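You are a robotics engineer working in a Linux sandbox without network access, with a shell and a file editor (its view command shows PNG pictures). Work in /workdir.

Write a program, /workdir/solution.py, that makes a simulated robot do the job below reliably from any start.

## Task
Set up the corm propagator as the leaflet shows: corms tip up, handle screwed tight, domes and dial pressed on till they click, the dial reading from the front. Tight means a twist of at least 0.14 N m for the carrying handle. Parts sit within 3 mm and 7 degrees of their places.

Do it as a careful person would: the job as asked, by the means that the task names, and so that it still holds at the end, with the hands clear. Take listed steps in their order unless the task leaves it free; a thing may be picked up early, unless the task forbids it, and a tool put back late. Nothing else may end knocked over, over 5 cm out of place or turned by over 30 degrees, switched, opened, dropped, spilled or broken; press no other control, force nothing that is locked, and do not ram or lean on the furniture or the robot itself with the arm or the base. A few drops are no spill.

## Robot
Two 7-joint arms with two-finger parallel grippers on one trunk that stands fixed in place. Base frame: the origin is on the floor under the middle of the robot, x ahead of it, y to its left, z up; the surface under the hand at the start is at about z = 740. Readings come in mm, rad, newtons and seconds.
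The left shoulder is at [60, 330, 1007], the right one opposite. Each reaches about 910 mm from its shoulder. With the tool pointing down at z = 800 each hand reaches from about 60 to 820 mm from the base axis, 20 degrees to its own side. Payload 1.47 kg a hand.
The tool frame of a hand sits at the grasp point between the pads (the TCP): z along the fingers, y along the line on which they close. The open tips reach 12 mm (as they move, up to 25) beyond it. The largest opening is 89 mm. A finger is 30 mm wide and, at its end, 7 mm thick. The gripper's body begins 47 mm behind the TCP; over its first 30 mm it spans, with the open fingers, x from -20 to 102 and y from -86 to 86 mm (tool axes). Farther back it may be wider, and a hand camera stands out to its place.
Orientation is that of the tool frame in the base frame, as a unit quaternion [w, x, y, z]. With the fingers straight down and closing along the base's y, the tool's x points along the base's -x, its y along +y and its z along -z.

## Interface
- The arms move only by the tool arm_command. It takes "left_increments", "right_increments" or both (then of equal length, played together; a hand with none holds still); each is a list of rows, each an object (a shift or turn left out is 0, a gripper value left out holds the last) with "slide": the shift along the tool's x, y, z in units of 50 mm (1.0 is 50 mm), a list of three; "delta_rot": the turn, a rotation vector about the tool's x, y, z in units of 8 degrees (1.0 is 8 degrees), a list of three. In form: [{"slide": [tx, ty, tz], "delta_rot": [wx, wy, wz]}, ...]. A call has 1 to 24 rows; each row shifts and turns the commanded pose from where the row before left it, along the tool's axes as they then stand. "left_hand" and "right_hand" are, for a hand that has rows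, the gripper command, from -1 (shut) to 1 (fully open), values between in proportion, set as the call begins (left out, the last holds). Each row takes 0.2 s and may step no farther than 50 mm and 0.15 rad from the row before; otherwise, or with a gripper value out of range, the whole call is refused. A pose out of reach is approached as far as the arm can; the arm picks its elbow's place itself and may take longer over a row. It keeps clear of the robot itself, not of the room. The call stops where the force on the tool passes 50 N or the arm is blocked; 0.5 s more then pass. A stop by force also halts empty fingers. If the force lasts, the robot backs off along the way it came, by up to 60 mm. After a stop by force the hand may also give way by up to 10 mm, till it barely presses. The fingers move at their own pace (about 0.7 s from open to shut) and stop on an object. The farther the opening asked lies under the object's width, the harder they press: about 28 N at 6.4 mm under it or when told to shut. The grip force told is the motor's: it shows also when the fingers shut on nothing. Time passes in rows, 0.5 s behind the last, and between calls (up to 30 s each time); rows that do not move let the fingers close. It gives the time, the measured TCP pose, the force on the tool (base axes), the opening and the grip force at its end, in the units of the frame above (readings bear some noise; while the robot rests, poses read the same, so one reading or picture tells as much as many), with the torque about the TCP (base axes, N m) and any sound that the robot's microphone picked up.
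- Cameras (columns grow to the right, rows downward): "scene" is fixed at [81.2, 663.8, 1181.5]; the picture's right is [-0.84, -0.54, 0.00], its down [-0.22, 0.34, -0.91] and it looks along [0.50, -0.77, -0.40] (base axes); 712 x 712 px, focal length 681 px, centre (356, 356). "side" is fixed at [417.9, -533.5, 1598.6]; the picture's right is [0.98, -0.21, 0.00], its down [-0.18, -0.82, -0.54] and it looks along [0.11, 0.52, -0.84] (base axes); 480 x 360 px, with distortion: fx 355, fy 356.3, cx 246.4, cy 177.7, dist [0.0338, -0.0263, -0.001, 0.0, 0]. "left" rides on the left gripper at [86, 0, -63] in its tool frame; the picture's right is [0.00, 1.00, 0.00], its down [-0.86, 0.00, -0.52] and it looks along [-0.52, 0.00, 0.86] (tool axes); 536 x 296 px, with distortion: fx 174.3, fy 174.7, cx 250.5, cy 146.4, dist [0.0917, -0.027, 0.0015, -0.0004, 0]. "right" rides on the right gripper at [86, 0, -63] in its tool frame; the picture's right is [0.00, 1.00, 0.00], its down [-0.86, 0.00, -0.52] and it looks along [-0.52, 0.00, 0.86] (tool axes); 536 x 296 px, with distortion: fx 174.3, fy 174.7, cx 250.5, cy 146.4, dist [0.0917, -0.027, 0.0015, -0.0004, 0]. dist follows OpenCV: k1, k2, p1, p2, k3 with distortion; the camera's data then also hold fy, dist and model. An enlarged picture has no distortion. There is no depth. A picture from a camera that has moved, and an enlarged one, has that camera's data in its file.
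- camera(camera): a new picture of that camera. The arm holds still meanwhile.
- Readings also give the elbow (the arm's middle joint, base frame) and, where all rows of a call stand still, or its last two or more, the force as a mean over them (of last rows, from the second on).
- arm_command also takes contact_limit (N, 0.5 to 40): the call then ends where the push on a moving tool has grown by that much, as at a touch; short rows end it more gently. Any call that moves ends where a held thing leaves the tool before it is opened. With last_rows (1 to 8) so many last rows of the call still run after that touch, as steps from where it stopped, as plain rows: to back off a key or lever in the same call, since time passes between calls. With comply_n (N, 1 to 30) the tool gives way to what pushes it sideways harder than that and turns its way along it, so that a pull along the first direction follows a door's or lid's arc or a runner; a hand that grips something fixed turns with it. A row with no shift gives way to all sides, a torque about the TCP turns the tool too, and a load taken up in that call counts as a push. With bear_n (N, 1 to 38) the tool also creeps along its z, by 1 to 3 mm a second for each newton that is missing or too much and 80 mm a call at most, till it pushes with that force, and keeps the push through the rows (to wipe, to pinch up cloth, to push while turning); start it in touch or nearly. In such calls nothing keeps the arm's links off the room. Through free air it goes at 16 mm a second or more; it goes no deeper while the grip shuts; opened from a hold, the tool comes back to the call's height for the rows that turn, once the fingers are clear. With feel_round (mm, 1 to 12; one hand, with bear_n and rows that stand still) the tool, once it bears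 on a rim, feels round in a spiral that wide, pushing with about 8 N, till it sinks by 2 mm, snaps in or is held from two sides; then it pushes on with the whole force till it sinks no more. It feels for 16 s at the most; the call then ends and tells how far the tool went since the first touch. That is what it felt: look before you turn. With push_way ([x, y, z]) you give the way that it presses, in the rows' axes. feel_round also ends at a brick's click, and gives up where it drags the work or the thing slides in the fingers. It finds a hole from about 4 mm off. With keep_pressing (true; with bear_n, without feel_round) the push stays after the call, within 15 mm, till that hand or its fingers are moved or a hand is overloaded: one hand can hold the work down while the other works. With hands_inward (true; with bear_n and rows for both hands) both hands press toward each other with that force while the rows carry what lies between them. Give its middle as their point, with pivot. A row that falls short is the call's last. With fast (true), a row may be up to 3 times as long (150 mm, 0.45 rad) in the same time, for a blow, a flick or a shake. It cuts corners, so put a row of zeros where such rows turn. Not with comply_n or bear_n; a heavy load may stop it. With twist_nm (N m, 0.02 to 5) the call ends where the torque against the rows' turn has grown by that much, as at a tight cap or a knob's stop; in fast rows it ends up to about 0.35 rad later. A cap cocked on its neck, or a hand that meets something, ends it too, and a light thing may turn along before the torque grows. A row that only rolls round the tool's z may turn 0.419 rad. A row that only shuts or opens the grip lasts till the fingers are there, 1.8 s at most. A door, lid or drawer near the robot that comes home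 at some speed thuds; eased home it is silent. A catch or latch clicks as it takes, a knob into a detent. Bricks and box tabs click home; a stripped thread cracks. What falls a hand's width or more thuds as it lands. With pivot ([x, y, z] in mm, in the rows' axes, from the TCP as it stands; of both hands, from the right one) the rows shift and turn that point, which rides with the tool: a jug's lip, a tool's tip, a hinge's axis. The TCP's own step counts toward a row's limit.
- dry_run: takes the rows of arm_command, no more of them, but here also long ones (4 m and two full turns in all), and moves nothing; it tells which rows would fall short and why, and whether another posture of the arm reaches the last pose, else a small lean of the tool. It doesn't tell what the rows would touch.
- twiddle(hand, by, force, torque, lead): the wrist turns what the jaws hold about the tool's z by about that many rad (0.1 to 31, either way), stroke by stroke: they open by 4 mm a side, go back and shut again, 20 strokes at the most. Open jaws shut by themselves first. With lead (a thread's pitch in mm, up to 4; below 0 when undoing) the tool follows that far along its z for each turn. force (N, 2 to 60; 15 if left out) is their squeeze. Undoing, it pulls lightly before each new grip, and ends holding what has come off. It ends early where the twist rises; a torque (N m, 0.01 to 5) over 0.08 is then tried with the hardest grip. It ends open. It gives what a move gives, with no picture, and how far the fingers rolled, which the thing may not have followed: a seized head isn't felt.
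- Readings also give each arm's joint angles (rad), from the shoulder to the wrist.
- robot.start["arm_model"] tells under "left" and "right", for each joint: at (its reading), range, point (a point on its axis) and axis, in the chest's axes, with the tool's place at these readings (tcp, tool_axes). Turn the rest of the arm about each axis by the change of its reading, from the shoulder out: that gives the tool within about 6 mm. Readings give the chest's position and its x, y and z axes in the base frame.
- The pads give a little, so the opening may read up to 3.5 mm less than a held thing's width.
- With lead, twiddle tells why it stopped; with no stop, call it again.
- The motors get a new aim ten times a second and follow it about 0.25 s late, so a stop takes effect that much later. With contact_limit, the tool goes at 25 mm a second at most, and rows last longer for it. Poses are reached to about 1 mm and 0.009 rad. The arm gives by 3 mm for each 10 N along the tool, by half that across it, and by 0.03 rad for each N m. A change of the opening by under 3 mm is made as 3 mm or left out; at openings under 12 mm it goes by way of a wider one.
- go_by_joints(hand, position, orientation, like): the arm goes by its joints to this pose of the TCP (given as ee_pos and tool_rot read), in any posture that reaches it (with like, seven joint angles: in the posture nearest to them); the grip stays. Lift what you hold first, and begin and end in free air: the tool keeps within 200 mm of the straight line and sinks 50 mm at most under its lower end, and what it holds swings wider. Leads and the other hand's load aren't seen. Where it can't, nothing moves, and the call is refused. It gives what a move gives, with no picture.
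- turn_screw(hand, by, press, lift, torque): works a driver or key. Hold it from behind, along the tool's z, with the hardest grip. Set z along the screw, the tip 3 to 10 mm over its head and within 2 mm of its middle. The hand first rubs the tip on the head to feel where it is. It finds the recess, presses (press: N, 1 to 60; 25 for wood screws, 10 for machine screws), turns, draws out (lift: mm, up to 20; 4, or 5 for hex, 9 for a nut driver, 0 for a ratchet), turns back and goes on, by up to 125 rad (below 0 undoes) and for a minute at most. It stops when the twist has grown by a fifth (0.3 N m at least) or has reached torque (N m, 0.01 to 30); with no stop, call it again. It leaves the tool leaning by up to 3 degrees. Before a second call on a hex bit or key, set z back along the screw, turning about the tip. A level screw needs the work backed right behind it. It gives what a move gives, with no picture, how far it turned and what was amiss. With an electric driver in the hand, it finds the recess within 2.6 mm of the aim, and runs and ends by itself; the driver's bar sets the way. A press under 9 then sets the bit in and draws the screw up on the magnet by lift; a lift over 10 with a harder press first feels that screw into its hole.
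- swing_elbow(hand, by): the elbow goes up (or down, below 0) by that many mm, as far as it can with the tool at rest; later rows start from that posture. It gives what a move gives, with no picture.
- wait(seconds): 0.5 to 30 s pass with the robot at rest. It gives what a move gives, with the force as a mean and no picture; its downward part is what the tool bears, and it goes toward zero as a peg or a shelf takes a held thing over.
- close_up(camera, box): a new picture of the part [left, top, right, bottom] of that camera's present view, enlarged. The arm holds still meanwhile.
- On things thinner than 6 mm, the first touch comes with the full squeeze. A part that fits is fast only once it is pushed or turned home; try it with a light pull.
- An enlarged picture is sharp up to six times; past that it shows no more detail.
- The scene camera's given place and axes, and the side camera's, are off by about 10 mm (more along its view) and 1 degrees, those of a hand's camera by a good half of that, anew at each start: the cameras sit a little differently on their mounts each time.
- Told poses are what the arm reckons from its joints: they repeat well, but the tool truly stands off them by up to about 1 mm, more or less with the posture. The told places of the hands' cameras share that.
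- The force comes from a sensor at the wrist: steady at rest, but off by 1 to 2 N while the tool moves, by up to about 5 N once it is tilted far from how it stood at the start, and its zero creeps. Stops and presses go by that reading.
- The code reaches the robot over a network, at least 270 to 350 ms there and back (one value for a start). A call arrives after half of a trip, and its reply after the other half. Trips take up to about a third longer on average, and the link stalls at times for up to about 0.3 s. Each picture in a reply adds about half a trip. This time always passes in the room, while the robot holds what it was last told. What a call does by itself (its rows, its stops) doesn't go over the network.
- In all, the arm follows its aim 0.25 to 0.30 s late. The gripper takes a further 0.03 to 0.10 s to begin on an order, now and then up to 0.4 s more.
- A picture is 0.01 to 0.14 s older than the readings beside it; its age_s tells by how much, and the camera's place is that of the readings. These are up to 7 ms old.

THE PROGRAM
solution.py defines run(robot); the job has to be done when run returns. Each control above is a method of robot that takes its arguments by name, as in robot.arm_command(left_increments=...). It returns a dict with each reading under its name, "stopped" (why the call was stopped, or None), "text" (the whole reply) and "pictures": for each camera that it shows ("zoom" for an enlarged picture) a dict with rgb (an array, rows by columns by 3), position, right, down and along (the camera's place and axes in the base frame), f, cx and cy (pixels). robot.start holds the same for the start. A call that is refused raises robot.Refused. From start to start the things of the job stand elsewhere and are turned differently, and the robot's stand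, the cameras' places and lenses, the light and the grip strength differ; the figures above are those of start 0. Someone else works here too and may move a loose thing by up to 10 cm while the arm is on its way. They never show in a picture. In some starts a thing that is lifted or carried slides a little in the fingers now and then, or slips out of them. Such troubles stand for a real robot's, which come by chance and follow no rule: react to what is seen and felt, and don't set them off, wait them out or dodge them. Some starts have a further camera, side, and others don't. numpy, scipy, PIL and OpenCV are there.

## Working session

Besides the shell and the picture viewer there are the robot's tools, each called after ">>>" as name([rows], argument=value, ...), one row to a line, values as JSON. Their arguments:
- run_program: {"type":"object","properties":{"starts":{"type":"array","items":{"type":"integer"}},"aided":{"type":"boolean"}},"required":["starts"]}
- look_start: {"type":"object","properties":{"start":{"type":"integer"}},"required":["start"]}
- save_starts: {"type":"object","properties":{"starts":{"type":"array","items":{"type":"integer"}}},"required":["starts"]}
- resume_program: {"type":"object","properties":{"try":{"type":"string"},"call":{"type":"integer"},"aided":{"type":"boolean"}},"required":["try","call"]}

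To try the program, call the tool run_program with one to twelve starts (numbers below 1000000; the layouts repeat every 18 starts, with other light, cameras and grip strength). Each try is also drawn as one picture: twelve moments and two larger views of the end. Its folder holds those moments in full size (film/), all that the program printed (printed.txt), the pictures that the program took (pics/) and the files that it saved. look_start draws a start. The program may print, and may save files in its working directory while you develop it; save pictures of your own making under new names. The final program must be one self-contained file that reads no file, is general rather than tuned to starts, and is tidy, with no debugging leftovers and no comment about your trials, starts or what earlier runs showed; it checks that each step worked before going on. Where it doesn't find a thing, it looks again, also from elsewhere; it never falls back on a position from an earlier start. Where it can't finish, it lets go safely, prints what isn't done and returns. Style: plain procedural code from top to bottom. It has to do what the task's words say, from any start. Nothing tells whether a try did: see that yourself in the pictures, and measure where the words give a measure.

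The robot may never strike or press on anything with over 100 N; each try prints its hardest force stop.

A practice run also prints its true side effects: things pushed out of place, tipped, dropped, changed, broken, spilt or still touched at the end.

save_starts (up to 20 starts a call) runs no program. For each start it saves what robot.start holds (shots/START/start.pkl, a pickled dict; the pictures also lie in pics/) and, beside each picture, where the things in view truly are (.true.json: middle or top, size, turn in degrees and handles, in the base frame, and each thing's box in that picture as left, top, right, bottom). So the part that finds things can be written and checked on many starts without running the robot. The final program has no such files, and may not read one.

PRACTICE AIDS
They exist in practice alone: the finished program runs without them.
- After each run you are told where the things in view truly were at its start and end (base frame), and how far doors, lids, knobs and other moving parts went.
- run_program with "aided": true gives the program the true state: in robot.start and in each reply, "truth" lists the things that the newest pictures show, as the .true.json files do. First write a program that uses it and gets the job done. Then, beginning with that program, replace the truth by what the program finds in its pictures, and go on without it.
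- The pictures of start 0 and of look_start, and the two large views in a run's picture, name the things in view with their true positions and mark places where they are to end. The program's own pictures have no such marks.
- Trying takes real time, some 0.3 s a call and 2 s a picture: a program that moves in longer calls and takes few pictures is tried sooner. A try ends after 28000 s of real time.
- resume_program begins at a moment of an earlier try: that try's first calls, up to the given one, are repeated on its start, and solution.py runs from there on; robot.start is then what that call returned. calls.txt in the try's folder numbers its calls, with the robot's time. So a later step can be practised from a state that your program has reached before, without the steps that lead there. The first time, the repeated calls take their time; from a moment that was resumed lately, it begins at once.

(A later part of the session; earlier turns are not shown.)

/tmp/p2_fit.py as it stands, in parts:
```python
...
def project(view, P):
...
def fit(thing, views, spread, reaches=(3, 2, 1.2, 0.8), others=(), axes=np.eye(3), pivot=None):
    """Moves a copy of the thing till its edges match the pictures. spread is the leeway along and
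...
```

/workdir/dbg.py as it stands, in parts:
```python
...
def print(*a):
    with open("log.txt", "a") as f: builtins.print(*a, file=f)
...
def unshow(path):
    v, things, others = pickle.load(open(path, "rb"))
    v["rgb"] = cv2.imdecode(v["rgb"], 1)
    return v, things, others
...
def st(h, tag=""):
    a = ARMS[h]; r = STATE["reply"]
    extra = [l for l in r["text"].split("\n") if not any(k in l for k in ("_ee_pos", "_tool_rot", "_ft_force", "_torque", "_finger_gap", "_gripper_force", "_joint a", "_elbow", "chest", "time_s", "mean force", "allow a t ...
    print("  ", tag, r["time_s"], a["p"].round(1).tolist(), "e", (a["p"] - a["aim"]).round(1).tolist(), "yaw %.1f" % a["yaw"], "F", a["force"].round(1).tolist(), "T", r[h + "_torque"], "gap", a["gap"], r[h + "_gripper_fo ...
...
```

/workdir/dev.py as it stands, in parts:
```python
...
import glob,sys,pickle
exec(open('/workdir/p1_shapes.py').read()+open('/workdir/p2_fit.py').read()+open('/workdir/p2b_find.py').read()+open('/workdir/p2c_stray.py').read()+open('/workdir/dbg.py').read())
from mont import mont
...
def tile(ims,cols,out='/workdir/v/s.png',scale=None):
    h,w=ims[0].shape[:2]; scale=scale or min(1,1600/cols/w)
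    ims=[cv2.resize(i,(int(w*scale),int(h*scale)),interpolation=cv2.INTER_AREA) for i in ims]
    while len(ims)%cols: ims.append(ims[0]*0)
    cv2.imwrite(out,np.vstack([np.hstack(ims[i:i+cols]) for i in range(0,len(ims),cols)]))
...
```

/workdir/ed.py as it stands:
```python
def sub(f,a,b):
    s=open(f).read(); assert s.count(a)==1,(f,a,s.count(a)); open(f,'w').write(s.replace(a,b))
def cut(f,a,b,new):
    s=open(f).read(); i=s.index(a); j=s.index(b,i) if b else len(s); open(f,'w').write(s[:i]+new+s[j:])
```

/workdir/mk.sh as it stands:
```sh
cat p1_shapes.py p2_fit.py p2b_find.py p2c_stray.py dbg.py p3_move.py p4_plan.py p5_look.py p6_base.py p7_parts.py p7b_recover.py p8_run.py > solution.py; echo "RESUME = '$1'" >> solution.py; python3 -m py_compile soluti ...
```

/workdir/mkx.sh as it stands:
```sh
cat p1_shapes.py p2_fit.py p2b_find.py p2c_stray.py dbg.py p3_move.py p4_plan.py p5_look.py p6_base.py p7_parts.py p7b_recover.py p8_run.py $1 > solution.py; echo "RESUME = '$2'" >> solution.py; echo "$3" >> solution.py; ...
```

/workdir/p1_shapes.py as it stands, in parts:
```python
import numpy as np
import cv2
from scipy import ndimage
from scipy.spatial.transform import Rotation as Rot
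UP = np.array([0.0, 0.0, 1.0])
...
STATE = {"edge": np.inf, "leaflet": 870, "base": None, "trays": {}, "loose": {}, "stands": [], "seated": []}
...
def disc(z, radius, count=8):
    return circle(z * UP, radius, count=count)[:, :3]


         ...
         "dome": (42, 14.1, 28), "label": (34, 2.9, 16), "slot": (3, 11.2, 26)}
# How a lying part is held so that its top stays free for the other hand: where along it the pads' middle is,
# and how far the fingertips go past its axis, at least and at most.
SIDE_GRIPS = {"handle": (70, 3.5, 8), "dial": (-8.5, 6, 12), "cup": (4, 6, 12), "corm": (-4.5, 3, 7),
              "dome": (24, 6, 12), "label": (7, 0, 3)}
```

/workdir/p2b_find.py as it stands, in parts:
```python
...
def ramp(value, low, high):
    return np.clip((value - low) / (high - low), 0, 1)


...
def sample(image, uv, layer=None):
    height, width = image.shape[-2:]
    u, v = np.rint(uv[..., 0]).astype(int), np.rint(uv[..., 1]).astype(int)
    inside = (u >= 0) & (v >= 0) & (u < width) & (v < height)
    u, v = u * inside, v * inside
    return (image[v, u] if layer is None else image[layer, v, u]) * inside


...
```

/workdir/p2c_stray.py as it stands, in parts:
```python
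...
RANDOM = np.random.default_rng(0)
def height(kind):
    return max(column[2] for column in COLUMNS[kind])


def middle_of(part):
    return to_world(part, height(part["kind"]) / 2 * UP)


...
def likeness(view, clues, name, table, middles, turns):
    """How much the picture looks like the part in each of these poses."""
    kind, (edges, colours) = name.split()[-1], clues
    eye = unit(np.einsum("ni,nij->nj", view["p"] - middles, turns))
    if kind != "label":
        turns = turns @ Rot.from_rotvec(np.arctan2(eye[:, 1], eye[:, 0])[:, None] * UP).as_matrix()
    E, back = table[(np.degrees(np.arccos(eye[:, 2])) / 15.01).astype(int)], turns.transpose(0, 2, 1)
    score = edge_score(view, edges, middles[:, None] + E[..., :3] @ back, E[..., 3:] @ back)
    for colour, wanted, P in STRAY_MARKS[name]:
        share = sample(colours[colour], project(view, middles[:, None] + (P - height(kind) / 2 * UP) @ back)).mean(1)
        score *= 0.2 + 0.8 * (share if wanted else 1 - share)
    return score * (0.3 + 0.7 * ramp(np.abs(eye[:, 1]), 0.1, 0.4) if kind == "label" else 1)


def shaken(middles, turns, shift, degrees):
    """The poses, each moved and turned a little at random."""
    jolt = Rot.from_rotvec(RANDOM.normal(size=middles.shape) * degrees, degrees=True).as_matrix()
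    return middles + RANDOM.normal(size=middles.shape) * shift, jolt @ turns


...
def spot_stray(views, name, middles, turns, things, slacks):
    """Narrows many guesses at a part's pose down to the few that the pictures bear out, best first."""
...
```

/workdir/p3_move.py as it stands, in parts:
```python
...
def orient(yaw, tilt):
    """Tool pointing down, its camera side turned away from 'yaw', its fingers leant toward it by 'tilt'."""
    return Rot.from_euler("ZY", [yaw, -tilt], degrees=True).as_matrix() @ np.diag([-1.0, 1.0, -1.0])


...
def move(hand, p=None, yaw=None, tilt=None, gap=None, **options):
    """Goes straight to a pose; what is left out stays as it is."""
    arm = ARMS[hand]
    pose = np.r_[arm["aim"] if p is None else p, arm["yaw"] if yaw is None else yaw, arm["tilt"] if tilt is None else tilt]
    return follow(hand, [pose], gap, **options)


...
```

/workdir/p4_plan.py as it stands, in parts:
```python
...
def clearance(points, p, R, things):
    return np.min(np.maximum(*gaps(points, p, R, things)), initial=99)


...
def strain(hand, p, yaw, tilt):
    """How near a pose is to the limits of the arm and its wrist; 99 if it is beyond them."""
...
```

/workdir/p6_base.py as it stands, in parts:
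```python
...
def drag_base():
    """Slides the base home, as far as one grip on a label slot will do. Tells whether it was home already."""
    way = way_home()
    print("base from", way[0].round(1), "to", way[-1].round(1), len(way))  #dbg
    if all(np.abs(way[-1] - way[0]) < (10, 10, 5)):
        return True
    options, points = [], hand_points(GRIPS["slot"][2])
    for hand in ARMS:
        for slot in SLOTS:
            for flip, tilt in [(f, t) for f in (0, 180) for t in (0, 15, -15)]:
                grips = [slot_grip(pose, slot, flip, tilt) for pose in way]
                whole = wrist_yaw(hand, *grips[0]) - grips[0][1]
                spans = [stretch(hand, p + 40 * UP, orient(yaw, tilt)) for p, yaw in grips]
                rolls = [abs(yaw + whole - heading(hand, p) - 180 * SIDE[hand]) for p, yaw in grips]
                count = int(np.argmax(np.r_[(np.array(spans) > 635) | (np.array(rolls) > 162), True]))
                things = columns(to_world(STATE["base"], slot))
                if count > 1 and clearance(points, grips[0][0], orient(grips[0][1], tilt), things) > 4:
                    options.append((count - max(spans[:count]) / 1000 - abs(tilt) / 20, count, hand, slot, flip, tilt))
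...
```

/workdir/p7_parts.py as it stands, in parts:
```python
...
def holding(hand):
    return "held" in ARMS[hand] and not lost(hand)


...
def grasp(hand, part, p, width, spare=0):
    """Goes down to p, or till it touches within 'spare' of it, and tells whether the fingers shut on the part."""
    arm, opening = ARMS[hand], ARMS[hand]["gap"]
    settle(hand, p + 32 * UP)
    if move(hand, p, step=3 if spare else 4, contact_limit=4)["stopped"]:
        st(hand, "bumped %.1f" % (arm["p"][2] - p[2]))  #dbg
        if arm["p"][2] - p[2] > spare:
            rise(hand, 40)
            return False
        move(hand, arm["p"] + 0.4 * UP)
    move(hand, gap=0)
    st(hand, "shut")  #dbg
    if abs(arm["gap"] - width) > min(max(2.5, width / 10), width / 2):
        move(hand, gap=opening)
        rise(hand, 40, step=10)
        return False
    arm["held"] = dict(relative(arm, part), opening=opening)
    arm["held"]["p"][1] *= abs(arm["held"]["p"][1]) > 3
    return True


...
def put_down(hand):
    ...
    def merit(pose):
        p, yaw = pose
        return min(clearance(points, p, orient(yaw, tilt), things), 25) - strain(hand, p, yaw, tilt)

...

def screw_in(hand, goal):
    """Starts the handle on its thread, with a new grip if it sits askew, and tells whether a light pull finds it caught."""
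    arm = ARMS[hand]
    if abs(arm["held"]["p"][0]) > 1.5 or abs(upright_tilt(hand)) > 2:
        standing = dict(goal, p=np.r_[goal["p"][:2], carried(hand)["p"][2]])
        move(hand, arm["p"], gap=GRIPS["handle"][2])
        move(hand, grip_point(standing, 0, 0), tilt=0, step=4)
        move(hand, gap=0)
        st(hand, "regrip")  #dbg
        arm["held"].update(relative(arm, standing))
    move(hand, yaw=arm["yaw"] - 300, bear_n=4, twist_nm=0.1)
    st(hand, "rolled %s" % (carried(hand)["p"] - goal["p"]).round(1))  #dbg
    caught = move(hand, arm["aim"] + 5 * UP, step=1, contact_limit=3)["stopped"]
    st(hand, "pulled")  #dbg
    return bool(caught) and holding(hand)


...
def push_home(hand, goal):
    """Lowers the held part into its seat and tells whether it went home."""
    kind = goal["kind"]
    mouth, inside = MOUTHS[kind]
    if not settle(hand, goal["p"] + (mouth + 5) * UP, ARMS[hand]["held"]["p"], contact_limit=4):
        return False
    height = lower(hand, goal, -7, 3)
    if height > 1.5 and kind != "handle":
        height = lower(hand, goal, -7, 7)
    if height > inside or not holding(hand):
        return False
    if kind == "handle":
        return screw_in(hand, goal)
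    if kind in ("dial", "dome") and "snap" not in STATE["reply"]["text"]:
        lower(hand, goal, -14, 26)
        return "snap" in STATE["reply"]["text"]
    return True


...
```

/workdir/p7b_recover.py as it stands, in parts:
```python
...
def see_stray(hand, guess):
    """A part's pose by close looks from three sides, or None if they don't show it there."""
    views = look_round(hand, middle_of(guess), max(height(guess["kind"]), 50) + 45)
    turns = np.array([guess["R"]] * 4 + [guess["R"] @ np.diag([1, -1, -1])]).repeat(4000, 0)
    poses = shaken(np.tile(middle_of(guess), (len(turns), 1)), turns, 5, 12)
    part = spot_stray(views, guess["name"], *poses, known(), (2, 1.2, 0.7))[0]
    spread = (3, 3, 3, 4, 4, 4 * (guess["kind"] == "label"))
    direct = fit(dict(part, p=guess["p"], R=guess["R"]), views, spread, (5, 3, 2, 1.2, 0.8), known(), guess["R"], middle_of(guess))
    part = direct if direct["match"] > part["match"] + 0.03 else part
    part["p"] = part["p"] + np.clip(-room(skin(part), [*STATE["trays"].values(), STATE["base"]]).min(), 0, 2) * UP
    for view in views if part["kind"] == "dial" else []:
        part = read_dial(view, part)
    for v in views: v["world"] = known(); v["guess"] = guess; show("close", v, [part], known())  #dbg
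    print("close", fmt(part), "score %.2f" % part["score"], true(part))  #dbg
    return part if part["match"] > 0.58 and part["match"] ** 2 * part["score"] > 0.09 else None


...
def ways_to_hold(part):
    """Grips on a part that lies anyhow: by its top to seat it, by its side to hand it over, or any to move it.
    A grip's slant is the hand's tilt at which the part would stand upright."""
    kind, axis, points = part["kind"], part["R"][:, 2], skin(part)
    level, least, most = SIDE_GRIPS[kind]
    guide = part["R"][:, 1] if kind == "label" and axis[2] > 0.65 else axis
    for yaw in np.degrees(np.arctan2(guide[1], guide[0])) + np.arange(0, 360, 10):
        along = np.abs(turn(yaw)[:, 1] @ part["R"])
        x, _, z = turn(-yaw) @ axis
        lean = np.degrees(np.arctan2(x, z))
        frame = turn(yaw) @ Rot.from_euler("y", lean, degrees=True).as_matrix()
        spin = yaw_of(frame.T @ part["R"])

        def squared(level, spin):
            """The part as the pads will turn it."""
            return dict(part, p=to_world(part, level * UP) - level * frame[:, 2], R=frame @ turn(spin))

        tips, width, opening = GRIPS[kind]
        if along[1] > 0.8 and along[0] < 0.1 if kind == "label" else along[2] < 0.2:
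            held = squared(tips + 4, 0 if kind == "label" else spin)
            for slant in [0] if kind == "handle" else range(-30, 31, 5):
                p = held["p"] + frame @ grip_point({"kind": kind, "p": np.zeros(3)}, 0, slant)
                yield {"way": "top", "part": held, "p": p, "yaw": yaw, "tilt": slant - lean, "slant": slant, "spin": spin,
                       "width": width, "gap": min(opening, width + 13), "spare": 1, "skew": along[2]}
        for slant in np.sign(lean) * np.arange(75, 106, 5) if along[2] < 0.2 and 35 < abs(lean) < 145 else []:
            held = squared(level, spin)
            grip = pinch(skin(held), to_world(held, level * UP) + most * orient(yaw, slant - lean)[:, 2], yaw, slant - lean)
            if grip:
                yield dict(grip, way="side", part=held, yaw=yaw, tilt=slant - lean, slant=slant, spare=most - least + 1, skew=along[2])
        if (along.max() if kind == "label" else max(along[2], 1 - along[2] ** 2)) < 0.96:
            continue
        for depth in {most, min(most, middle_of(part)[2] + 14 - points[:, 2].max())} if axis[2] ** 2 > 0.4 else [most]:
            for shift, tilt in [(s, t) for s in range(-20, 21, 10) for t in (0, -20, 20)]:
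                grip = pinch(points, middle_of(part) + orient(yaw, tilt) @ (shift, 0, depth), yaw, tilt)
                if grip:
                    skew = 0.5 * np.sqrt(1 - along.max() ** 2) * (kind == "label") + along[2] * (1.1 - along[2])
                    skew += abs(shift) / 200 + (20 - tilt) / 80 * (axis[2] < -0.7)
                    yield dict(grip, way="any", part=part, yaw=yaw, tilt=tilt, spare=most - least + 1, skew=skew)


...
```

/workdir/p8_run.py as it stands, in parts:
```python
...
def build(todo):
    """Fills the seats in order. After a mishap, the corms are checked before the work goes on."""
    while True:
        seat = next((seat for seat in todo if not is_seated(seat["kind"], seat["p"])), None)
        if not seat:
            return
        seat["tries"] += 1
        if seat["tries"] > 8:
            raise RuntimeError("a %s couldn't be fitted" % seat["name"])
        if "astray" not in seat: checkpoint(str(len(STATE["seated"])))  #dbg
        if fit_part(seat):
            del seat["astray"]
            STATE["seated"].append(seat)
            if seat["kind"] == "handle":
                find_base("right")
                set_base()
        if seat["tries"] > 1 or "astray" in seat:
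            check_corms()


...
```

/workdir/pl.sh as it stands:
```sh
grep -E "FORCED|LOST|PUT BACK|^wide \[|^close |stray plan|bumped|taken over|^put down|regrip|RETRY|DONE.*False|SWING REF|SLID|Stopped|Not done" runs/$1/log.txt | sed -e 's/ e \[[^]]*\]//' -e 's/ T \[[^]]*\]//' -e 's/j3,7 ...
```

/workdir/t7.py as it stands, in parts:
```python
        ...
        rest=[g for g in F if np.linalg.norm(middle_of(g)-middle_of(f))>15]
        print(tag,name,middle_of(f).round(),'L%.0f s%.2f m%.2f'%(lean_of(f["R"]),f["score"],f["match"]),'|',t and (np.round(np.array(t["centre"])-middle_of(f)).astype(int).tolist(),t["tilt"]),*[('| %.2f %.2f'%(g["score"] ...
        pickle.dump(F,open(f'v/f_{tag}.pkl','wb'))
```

```bash
cd /workdir; grep -E "travel.*stopped" runs/043_start40/log.txt | sed -e 's/ e \[.*j3,7//' | cut -c1-200; python3 - <<'E'
from ed import *
sub('p7_parts.py','''    """Starts the handle on its thread, with a new grip if it sits askew, and tells whether a light pull finds it caught."""''','''    """Starts the handle on its thread, with a new grip if it sits askew."""''')
sub('p7_parts.py','''    caught = move(hand, arm["aim"] + 5 * UP, step=1, contact_limit=3)["stopped"]
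    st(hand, "pulled")  #dbg
    return bool(caught) and holding(hand)
''','')
sub('p7_parts.py','''        return screw_in(hand, goal)
    if kind in''','''        screw_in(hand, goal)
    if kind in''')
sub('p7_parts.py','''if arm["p"][2] - p[2] > spare:''','''if arm["p"][2] - p[2] > 1.4 * spare:''')
sub('p7_parts.py','''        return min(clearance(points, p, orient(yaw, tilt), things), 25) - strain(hand, p, yaw, tilt)''','''        return min(clearance(points, p, orient(yaw, tilt), things), 25) - strain(hand, p, yaw, tilt) + RANDOM.uniform(0, 3)''')
sub('p1_shapes.py','''SIDE_GRIPS = {"handle": (70, 3.5, 8), "dial": (-8.5, 6, 12), "cup": (4, 6, 12), "corm": (-4.5, 3, 7),
              "dome": (24, 6, 12), "label": (7, 0, 3)}''','''SIDE_GRIPS = {"handle": ((70, 60, 50, 40), 3.5, 8), "dial": ((-8.5,), 6, 12), "cup": ((4, -2), 6, 12),
              "corm": ((-4.5,), 3, 7), "dome": ((24,), 6, 12), "label": ((7, 0), 0, 3)}''')
sub('p1_shapes.py','''where along it the pads' middle is,''','''where along it the pads' middle may be,''')
sub('p7b_recover.py','''    level, least, most = SIDE_GRIPS[kind]''','''    levels, least, most = SIDE_GRIPS[kind]''')
sub('p7b_recover.py','''        for slant in np.sign(lean) * np.arange(75, 106, 5) if along[2] < 0.2 and 35 < abs(lean) < 145 else []:
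            held = squared(level, spin)
''','''        slants = np.sign(lean) * np.arange(75, 106, 5) if along[2] < 0.2 and 35 < abs(lean) < 145 else []
        for level, slant in product(levels, slants):
            held = squared(level, spin)
''')
sub('p7b_recover.py','''spare=most - least + 1, skew=along[2])''','''spare=most - least + 1,
                           skew=along[2] + 0.06 * levels.index(level))''')
sub('p7b_recover.py','''for shift, tilt in [(s, t) for s in range(-20, 21, 10) for t in (0, -20, 20)]:''','''for shift, tilt in product(range(-20, 21, 10), (0, -20, 20)):''')
sub('p6_base.py','''for flip, tilt in [(f, t) for f in (0, 180) for t in (0, 15, -15)]:''','''for flip, tilt in product((0, 180), (0, 15, -15)):''')
sub('p1_shapes.py','''import numpy as np
import cv2
''','''from itertools import product

import cv2
import numpy as np
''')
sub('p2c_stray.py','''    return score * (0.3 + 0.7 * ramp(np.abs(eye[:, 1]), 0.1, 0.4) if kind == "label" else 1)
''','''    if kind == "dial":  # of its two ends, only the face is pale
        end = np.sign(eye[:, 2, None, None]) * disc(height(kind) / 2, 8)
        pale = sample(colours["pale"], project(view, middles[:, None] + end @ back)).mean(1)
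        score *= 1 - 0.7 * ramp(np.abs(eye[:, 2]), 0.1, 0.4) * np.abs(pale - (eye[:, 2] > 0))
    return score * (0.3 + 0.7 * ramp(np.abs(eye[:, 1]), 0.1, 0.4) if kind == "label" else 1)
''')
sub('p8_run.py','seat["tries"] > 8','seat["tries"] > 12')
E
cat > t12.py <<'E'
from dev import *
STATE["leaflet"]=731
fs=sorted(glob.glob('runs/042_start43/d*_close.pkl'))
for i in range(0,len(fs),3):
    vs=[unshow(f)[0] for f in fs[i:i+3]]; g=vs[0]["guess"]; W=vs[0]["world"]; old=unshow(fs[i])[1][0]
    if i//3 not in (0,3,4,7,10): continue
    for v in vs: v.pop("known",None)
    turns=np.array([g["R"]]*4+[g["R"]@np.diag([1,-1,-1])]).repeat(4000,0)
    f=spot_stray(vs,g["name"],*shaken(np.tile(middle_of(g),(len(turns),1)),turns,5,12),W,(2,1.2,0.7))[0]
    f0=fit(g,vs,(3,3,3,4,4,0),(5,3,2,1.2,0.8),W,g["R"],middle_of(g))
    print(fs[i][-14:],'old',old["R"][:,2].round(1),'new',f["R"][:,2].round(1),'s%.2f m%.2f'%(f["score"],f["match"]),'direct',f0["R"][:,2].round(1),'m%.2f'%f0["match"])
E
python3 t12.py; sh t7.sh dial
```

```text
   travel 334.5 [615.2, -4.7, 957.9] -0.602 2.564 stopped in row 11 (left hand): the held thing left the tool; the commanded pose is now the []
   travel 1107.8 [638.9, -326.1, 909.4] 0.337 -2.232 stopped in row 7 (right hand): the force on the tool passed its limit at 50 N (the reading []
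d004_close.pkl old [-0. -0. -1.] new [-0.  0. -1.] s1.05 m0.86 direct [-0.  0. -1.] m0.87
d022_close.pkl old [0.7 0.7 0. ] new [-0.7 -0.7 -0. ] s0.81 m0.89 direct [0.7 0.7 0. ] m0.89
d025_close.pkl old [-0.2  0.  -1. ] new [ 0.1 -0.   1. ] s0.73 m0.66 direct [0.2 0.  1. ] m0.68
d037_close.pkl old [ 0.8 -0.6 -0. ] new [ 0.8 -0.6 -0. ] s0.86 m0.79 direct [ 0.8 -0.6 -0. ] m0.74
d055_close.pkl old [-0.7 -0.7 -0. ] new [-0.7 -0.7 -0. ] s0.88 m0.79 direct [0.7 0.7 0. ] m0.80
33.003 dial [510. -44. 763.] L5 s0.43 m0.71 | None
```

```bash
cd /workdir; python3 - <<'E'
from ed import *
sub('p7b_recover.py','''    part = direct if direct["match"] > part["match"] + 0.03 else part
''','''    if direct["match"] > part["match"] + 0.03 and direct["R"][:, 2] @ part["R"][:, 2] > 0:
        part = direct
''')
E
sh mkx.sh x0.py 041_start43/cp_1.pkl "SEED=1; DROPS=[]; STOP=2; ASTRAY=(468,17,779)"
```

```text
(no output)
```

>>> resume_program(try="041_start43", call=155)

```text
start 43: the program ran to its end; ended at 706 s after 125 calls; force stops 0; side effects: none; picture: runs/044_start43/film.png
truly, at the start (base frame, mm): propagator base middle [555.0, 87.0, 756.0], turned -93.0 degrees; green cup middle [522.0, 402.0, 762.0], turned -89.0 degrees; dark corm middle [430.0, 434.0, 761.0], turned -89.0 degrees; black corm label middle [410.0, -135.0, 769.0], turned -90.0 degrees; green cup middle [523.0, 312.0, 762.0], turned -89.0 degrees; pale corm middle [430.0, 382.0, 761.0], turned -89.0 degrees; white corm label middle [453.0, -135.0, 769.0], turned -90.0 degrees; green cup middle [605.0, 403.0, 762.0], turned -89.0 degrees; dark corm middle [431.0, 278.0, 761.0], turned -89.0 degrees; black corm label middle [410.0, -200.0, 769.0], turned -90.0 degrees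; green cup middle [630.0, 319.0, 762.0], turned -34.0 degrees; pale corm middle [431.0, 330.0, 761.0], turned -89.0 degrees; white corm label middle [453.0, -200.0, 769.0], turned -90.0 degrees; clear dome middle [527.0, -165.0, 770.0], turned -90.0 degrees; clear dome middle [527.0, -255.0, 770.0], turned -90.0 degrees; clear dome middle [610.0, -165.0, 770.0], turned -90.0 degrees
truly, at the end (base frame, mm): propagator base middle [530.0, 51.0, 756.0], turned -91.0 degrees; green cup middle [520.0, 404.0, 762.0], turned -89.0 degrees; dark corm middle [428.0, 436.0, 761.0], turned -89.0 degrees; black corm label middle [410.0, -135.0, 769.0], turned -90.0 degrees; green cup middle [521.0, 314.0, 762.0], turned -89.0 degrees; pale corm middle [428.0, 384.0, 761.0], turned -89.0 degrees; white corm label middle [453.0, -135.0, 769.0], turned -90.0 degrees; green cup middle [603.0, 405.0, 762.0], turned -90.0 degrees; dark corm middle [430.0, 280.0, 761.0], turned -89.0 degrees; black corm label middle [410.0, -200.0, 769.0], turned -90.0 degrees; green cup middle [628.0, 321.0, 762.0], turned -34.0 degrees; pale corm middle [429.0, 332.0, 761.0], turned -89.0 degrees; white corm label middle [453.0, -200.0, 769.0], turned -90.0 degrees; clear dome middle [527.0, -165.0, 770.0], turned -90.0 degrees; clear dome middle [527.0, -255.0, 770.0], turned -90.0 degrees; clear dome middle [610.0, -165.0, 770.0], turned -90.0 degrees
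```

```bash
cd /workdir; sh pl.sh 044_start43 150 30 | grep -v ^wide; grep DONE runs/044_start43/log.txt | cut -c1-150; sh mkx.sh x0.py 041_start40/cp_0.pkl "SEED=1; DROPS=[1]; STOP=2; ASTRAY=(646,-78,783)"
```

```text
close dial [437.12, -20.34, 772.33] lean 179.62 match 0.92/245 score 1.14 
stray plan width: 34, way: any, yaw: 362.7, tilt: 20, hand: left, merit: 3.6, room: 6.0}
put down [419. 428. 782.] 45 -65 6.81112419233145
close dial [411.39, 425.87, 761.28] lean 90.20 match 0.88/358 score 0.76 
stray plan width: 34, way: side, yaw: 44.3, tilt: 0.2, slant: -90, hand: left, merit: 12.4, room: 4.2}
close dial [530.61, 135.9, 951.38] lean 1.55 match 0.93/368 score 0.84 
stray plan {way: top, yaw: -1.1, tilt: 11.3, slant: 10, width: 33.6, hand: right, merit: 16.6, room: 4.0}
   taken over 656.9 [528.3, 135.4, 986.2] F [-0.1, 0, 0.3] gap 33.6 27.8 
Stopped: dev stop
Not done: cup, cup, cup, cup, pale corm, dark corm, pale corm, dark corm, dome, dome, dome, dome, black label, white label, black label, white label
DONE dial dial [454.65, 51.73, 755.8] yaw -89.81 lean 0.29 match 0.93/109 off [-0.1 -0.2  0.6] twist -0.8 True 
```

>>> resume_program(try="041_start40", call=85)

```text
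start 40: the program ran to its end; ended at 931 s after 304 calls; force stops 0; side effects: none; picture: runs/045_start40/film.png
truly, at the start (base frame, mm): propagator base middle [740.0, -29.0, 756.0], turned -90.0 degrees; green cup middle [674.0, 311.0, 762.0], turned -87.0 degrees; dark corm middle [581.0, 338.0, 761.0], turned -87.0 degrees; black corm label middle [560.0, -235.0, 769.0], turned -90.0 degrees; green cup middle [679.0, 221.0, 762.0], turned -87.0 degrees; pale corm middle [584.0, 286.0, 761.0], turned -87.0 degrees; white corm label middle [603.0, -235.0, 769.0], turned -90.0 degrees; green cup middle [757.0, 315.0, 762.0], turned -87.0 degrees; dark corm middle [590.0, 183.0, 761.0], turned -87.0 degrees; black corm label middle [560.0, -300.0, 769.0], turned -90.0 degrees; green cup middle [762.0, 226.0, 762.0], turned -87.0 degrees; pale corm middle [587.0, 235.0, 761.0], turned -87.0 degrees; white corm label middle [603.0, -300.0, 769.0], turned -90.0 degrees; clear dome middle [677.0, -265.0, 770.0], turned -90.0 degrees; clear dome middle [677.0, -355.0, 770.0], turned -90.0 degrees; clear dome middle [760.0, -265.0, 770.0], turned -90.0 degrees
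truly, at the end (base frame, mm): propagator base middle [606.0, -2.0, 756.0], turned -91.0 degrees; green cup middle [674.0, 311.0, 762.0], turned -87.0 degrees; dark corm middle [581.0, 338.0, 761.0], turned -87.0 degrees; black corm label middle [560.0, -235.0, 769.0], turned -90.0 degrees; green cup middle [679.0, 221.0, 762.0], turned -87.0 degrees; pale corm middle [584.0, 286.0, 761.0], turned -87.0 degrees; white corm label middle [603.0, -235.0, 769.0], turned -90.0 degrees; green cup middle [757.0, 315.0, 762.0], turned -87.0 degrees; dark corm middle [590.0, 183.0, 761.0], turned -87.0 degrees; black corm label middle [560.0, -300.0, 769.0], turned -90.0 degrees; green cup middle [762.0, 226.0, 762.0], turned -87.0 degrees; pale corm middle [587.0, 235.0, 761.0], turned -87.0 degrees; white corm label middle [603.0, -300.0, 769.0], turned -90.0 degrees; clear dome middle [700.0, -297.0, 770.0], turned -100.0 degrees; clear dome middle [677.0, -355.0, 770.0], turned -90.0 degrees; clear dome middle [760.0, -265.0, 770.0], turned -90.0 degrees
```

```bash
cd /workdir; sh pl.sh 045_start40 150 30 | grep -v ^wide; grep -E "DONE|twiddle" runs/045_start40/log.txt | sed -e 's/ e \[.*j3,7//' | cut -c1-200
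```

```text
close handle [651.21, -131.26, 761.05] lean 90.92 match 0.87/592 score 0.80 
stray plan width: 9.4, way: side, yaw: -92.3, tilt: -5.9, slant: 85, spare: 5.5, hand: right, merit: 9.8, room: 2.2}
close handle [563.91, 14.52, 844.98] lean 3.69 match 0.98/468 score 0.56 
stray plan {way: top, yaw: 100.7, tilt: -3.6, slant: 0, width: 29.6, hand: left, merit: 22.2, room: 10.0}
   taken over 301.0 [563.4, 21.6, 961.9] F [0, -0.6, 0.0] gap 30.0 28.2 
LOST handle [601.   3. 844.]
close handle [621.94, 1.08, 763.64] lean 85.40 match 0.90/614 score 0.64 
stray plan width: 9.5, way: side, yaw: 93, tilt: -0.4, slant: 85, spare: 5.5, hand: left, merit: 11.3, room: 2.3}
close handle [563.52, -17.89, 844.28] lean 0.14 match 0.97/474 score 0.63 
stray plan {way: top, yaw: -56.1, tilt: -0.1, slant: 0, width: 29.6, hand: right, merit: 22.7, room: 5.6}
   taken over 466.1 [564.1, -18, 961.4] F [0.1, -0.7, -0.3] gap 29.6 28.1 
LOST dial [564. -28. 875.]
close dial [604.58, -65.21, 773.16] lean 91.10 match 0.95/213 score 0.52 
stray plan width: 33.9, way: side, yaw: 314, tilt: -16.1, slant: 75, hand: right, merit: 5.1, room: 1.1}
   bumped 4.4 719.4 [600.5, -62.9, 789.6] F [-0.4, -0.5, 0.3] gap 42.8 0.6 
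close dial [597.19, -29.44, 764.03] lean 30.38 match 0.92/360 score 0.85 
stray plan width: 33.9, way: any, yaw: 219.3, tilt: -20, hand: right, merit: 3.1, room: 7.5}
put down [ 663. -233.  800.] 270 0 23.377757515275682
close dial [663.57, -245.54, 743.74] lean 0.69 match 0.99/389 score 1.14 
stray plan {way: top, yaw: 83.6, tilt: -0.7, slant: 0, width: 33.6, hand: right, merit: 21, room: 9.3}
Stopped: dev stop
Not done: cup, cup, cup, cup, pale corm, dark corm, pale corm, dark corm, dome, dome, dome, dome, black label, white label, black label, white label
   twiddle 559.3 [615.8, -5.5, 876.4] -0.281 1.815  ['fingers rolled: 12.008', 'strokes: 5']
   twiddle 604.0 [616.4, -5.4, 874.6] 0.237 -0.501 the twist at the wrist rose to the torque asked for ['fingers rolled: 7.784', 'strokes: 5', 'stopped: the twist at the wrist rose to the torque asked
DONE dial dial [530.85, -1.29, 755.57] yaw -92.21 lean 0.58 match 0.94/107 off [0.4 0.5 0.4] twist 1.8 True 
```

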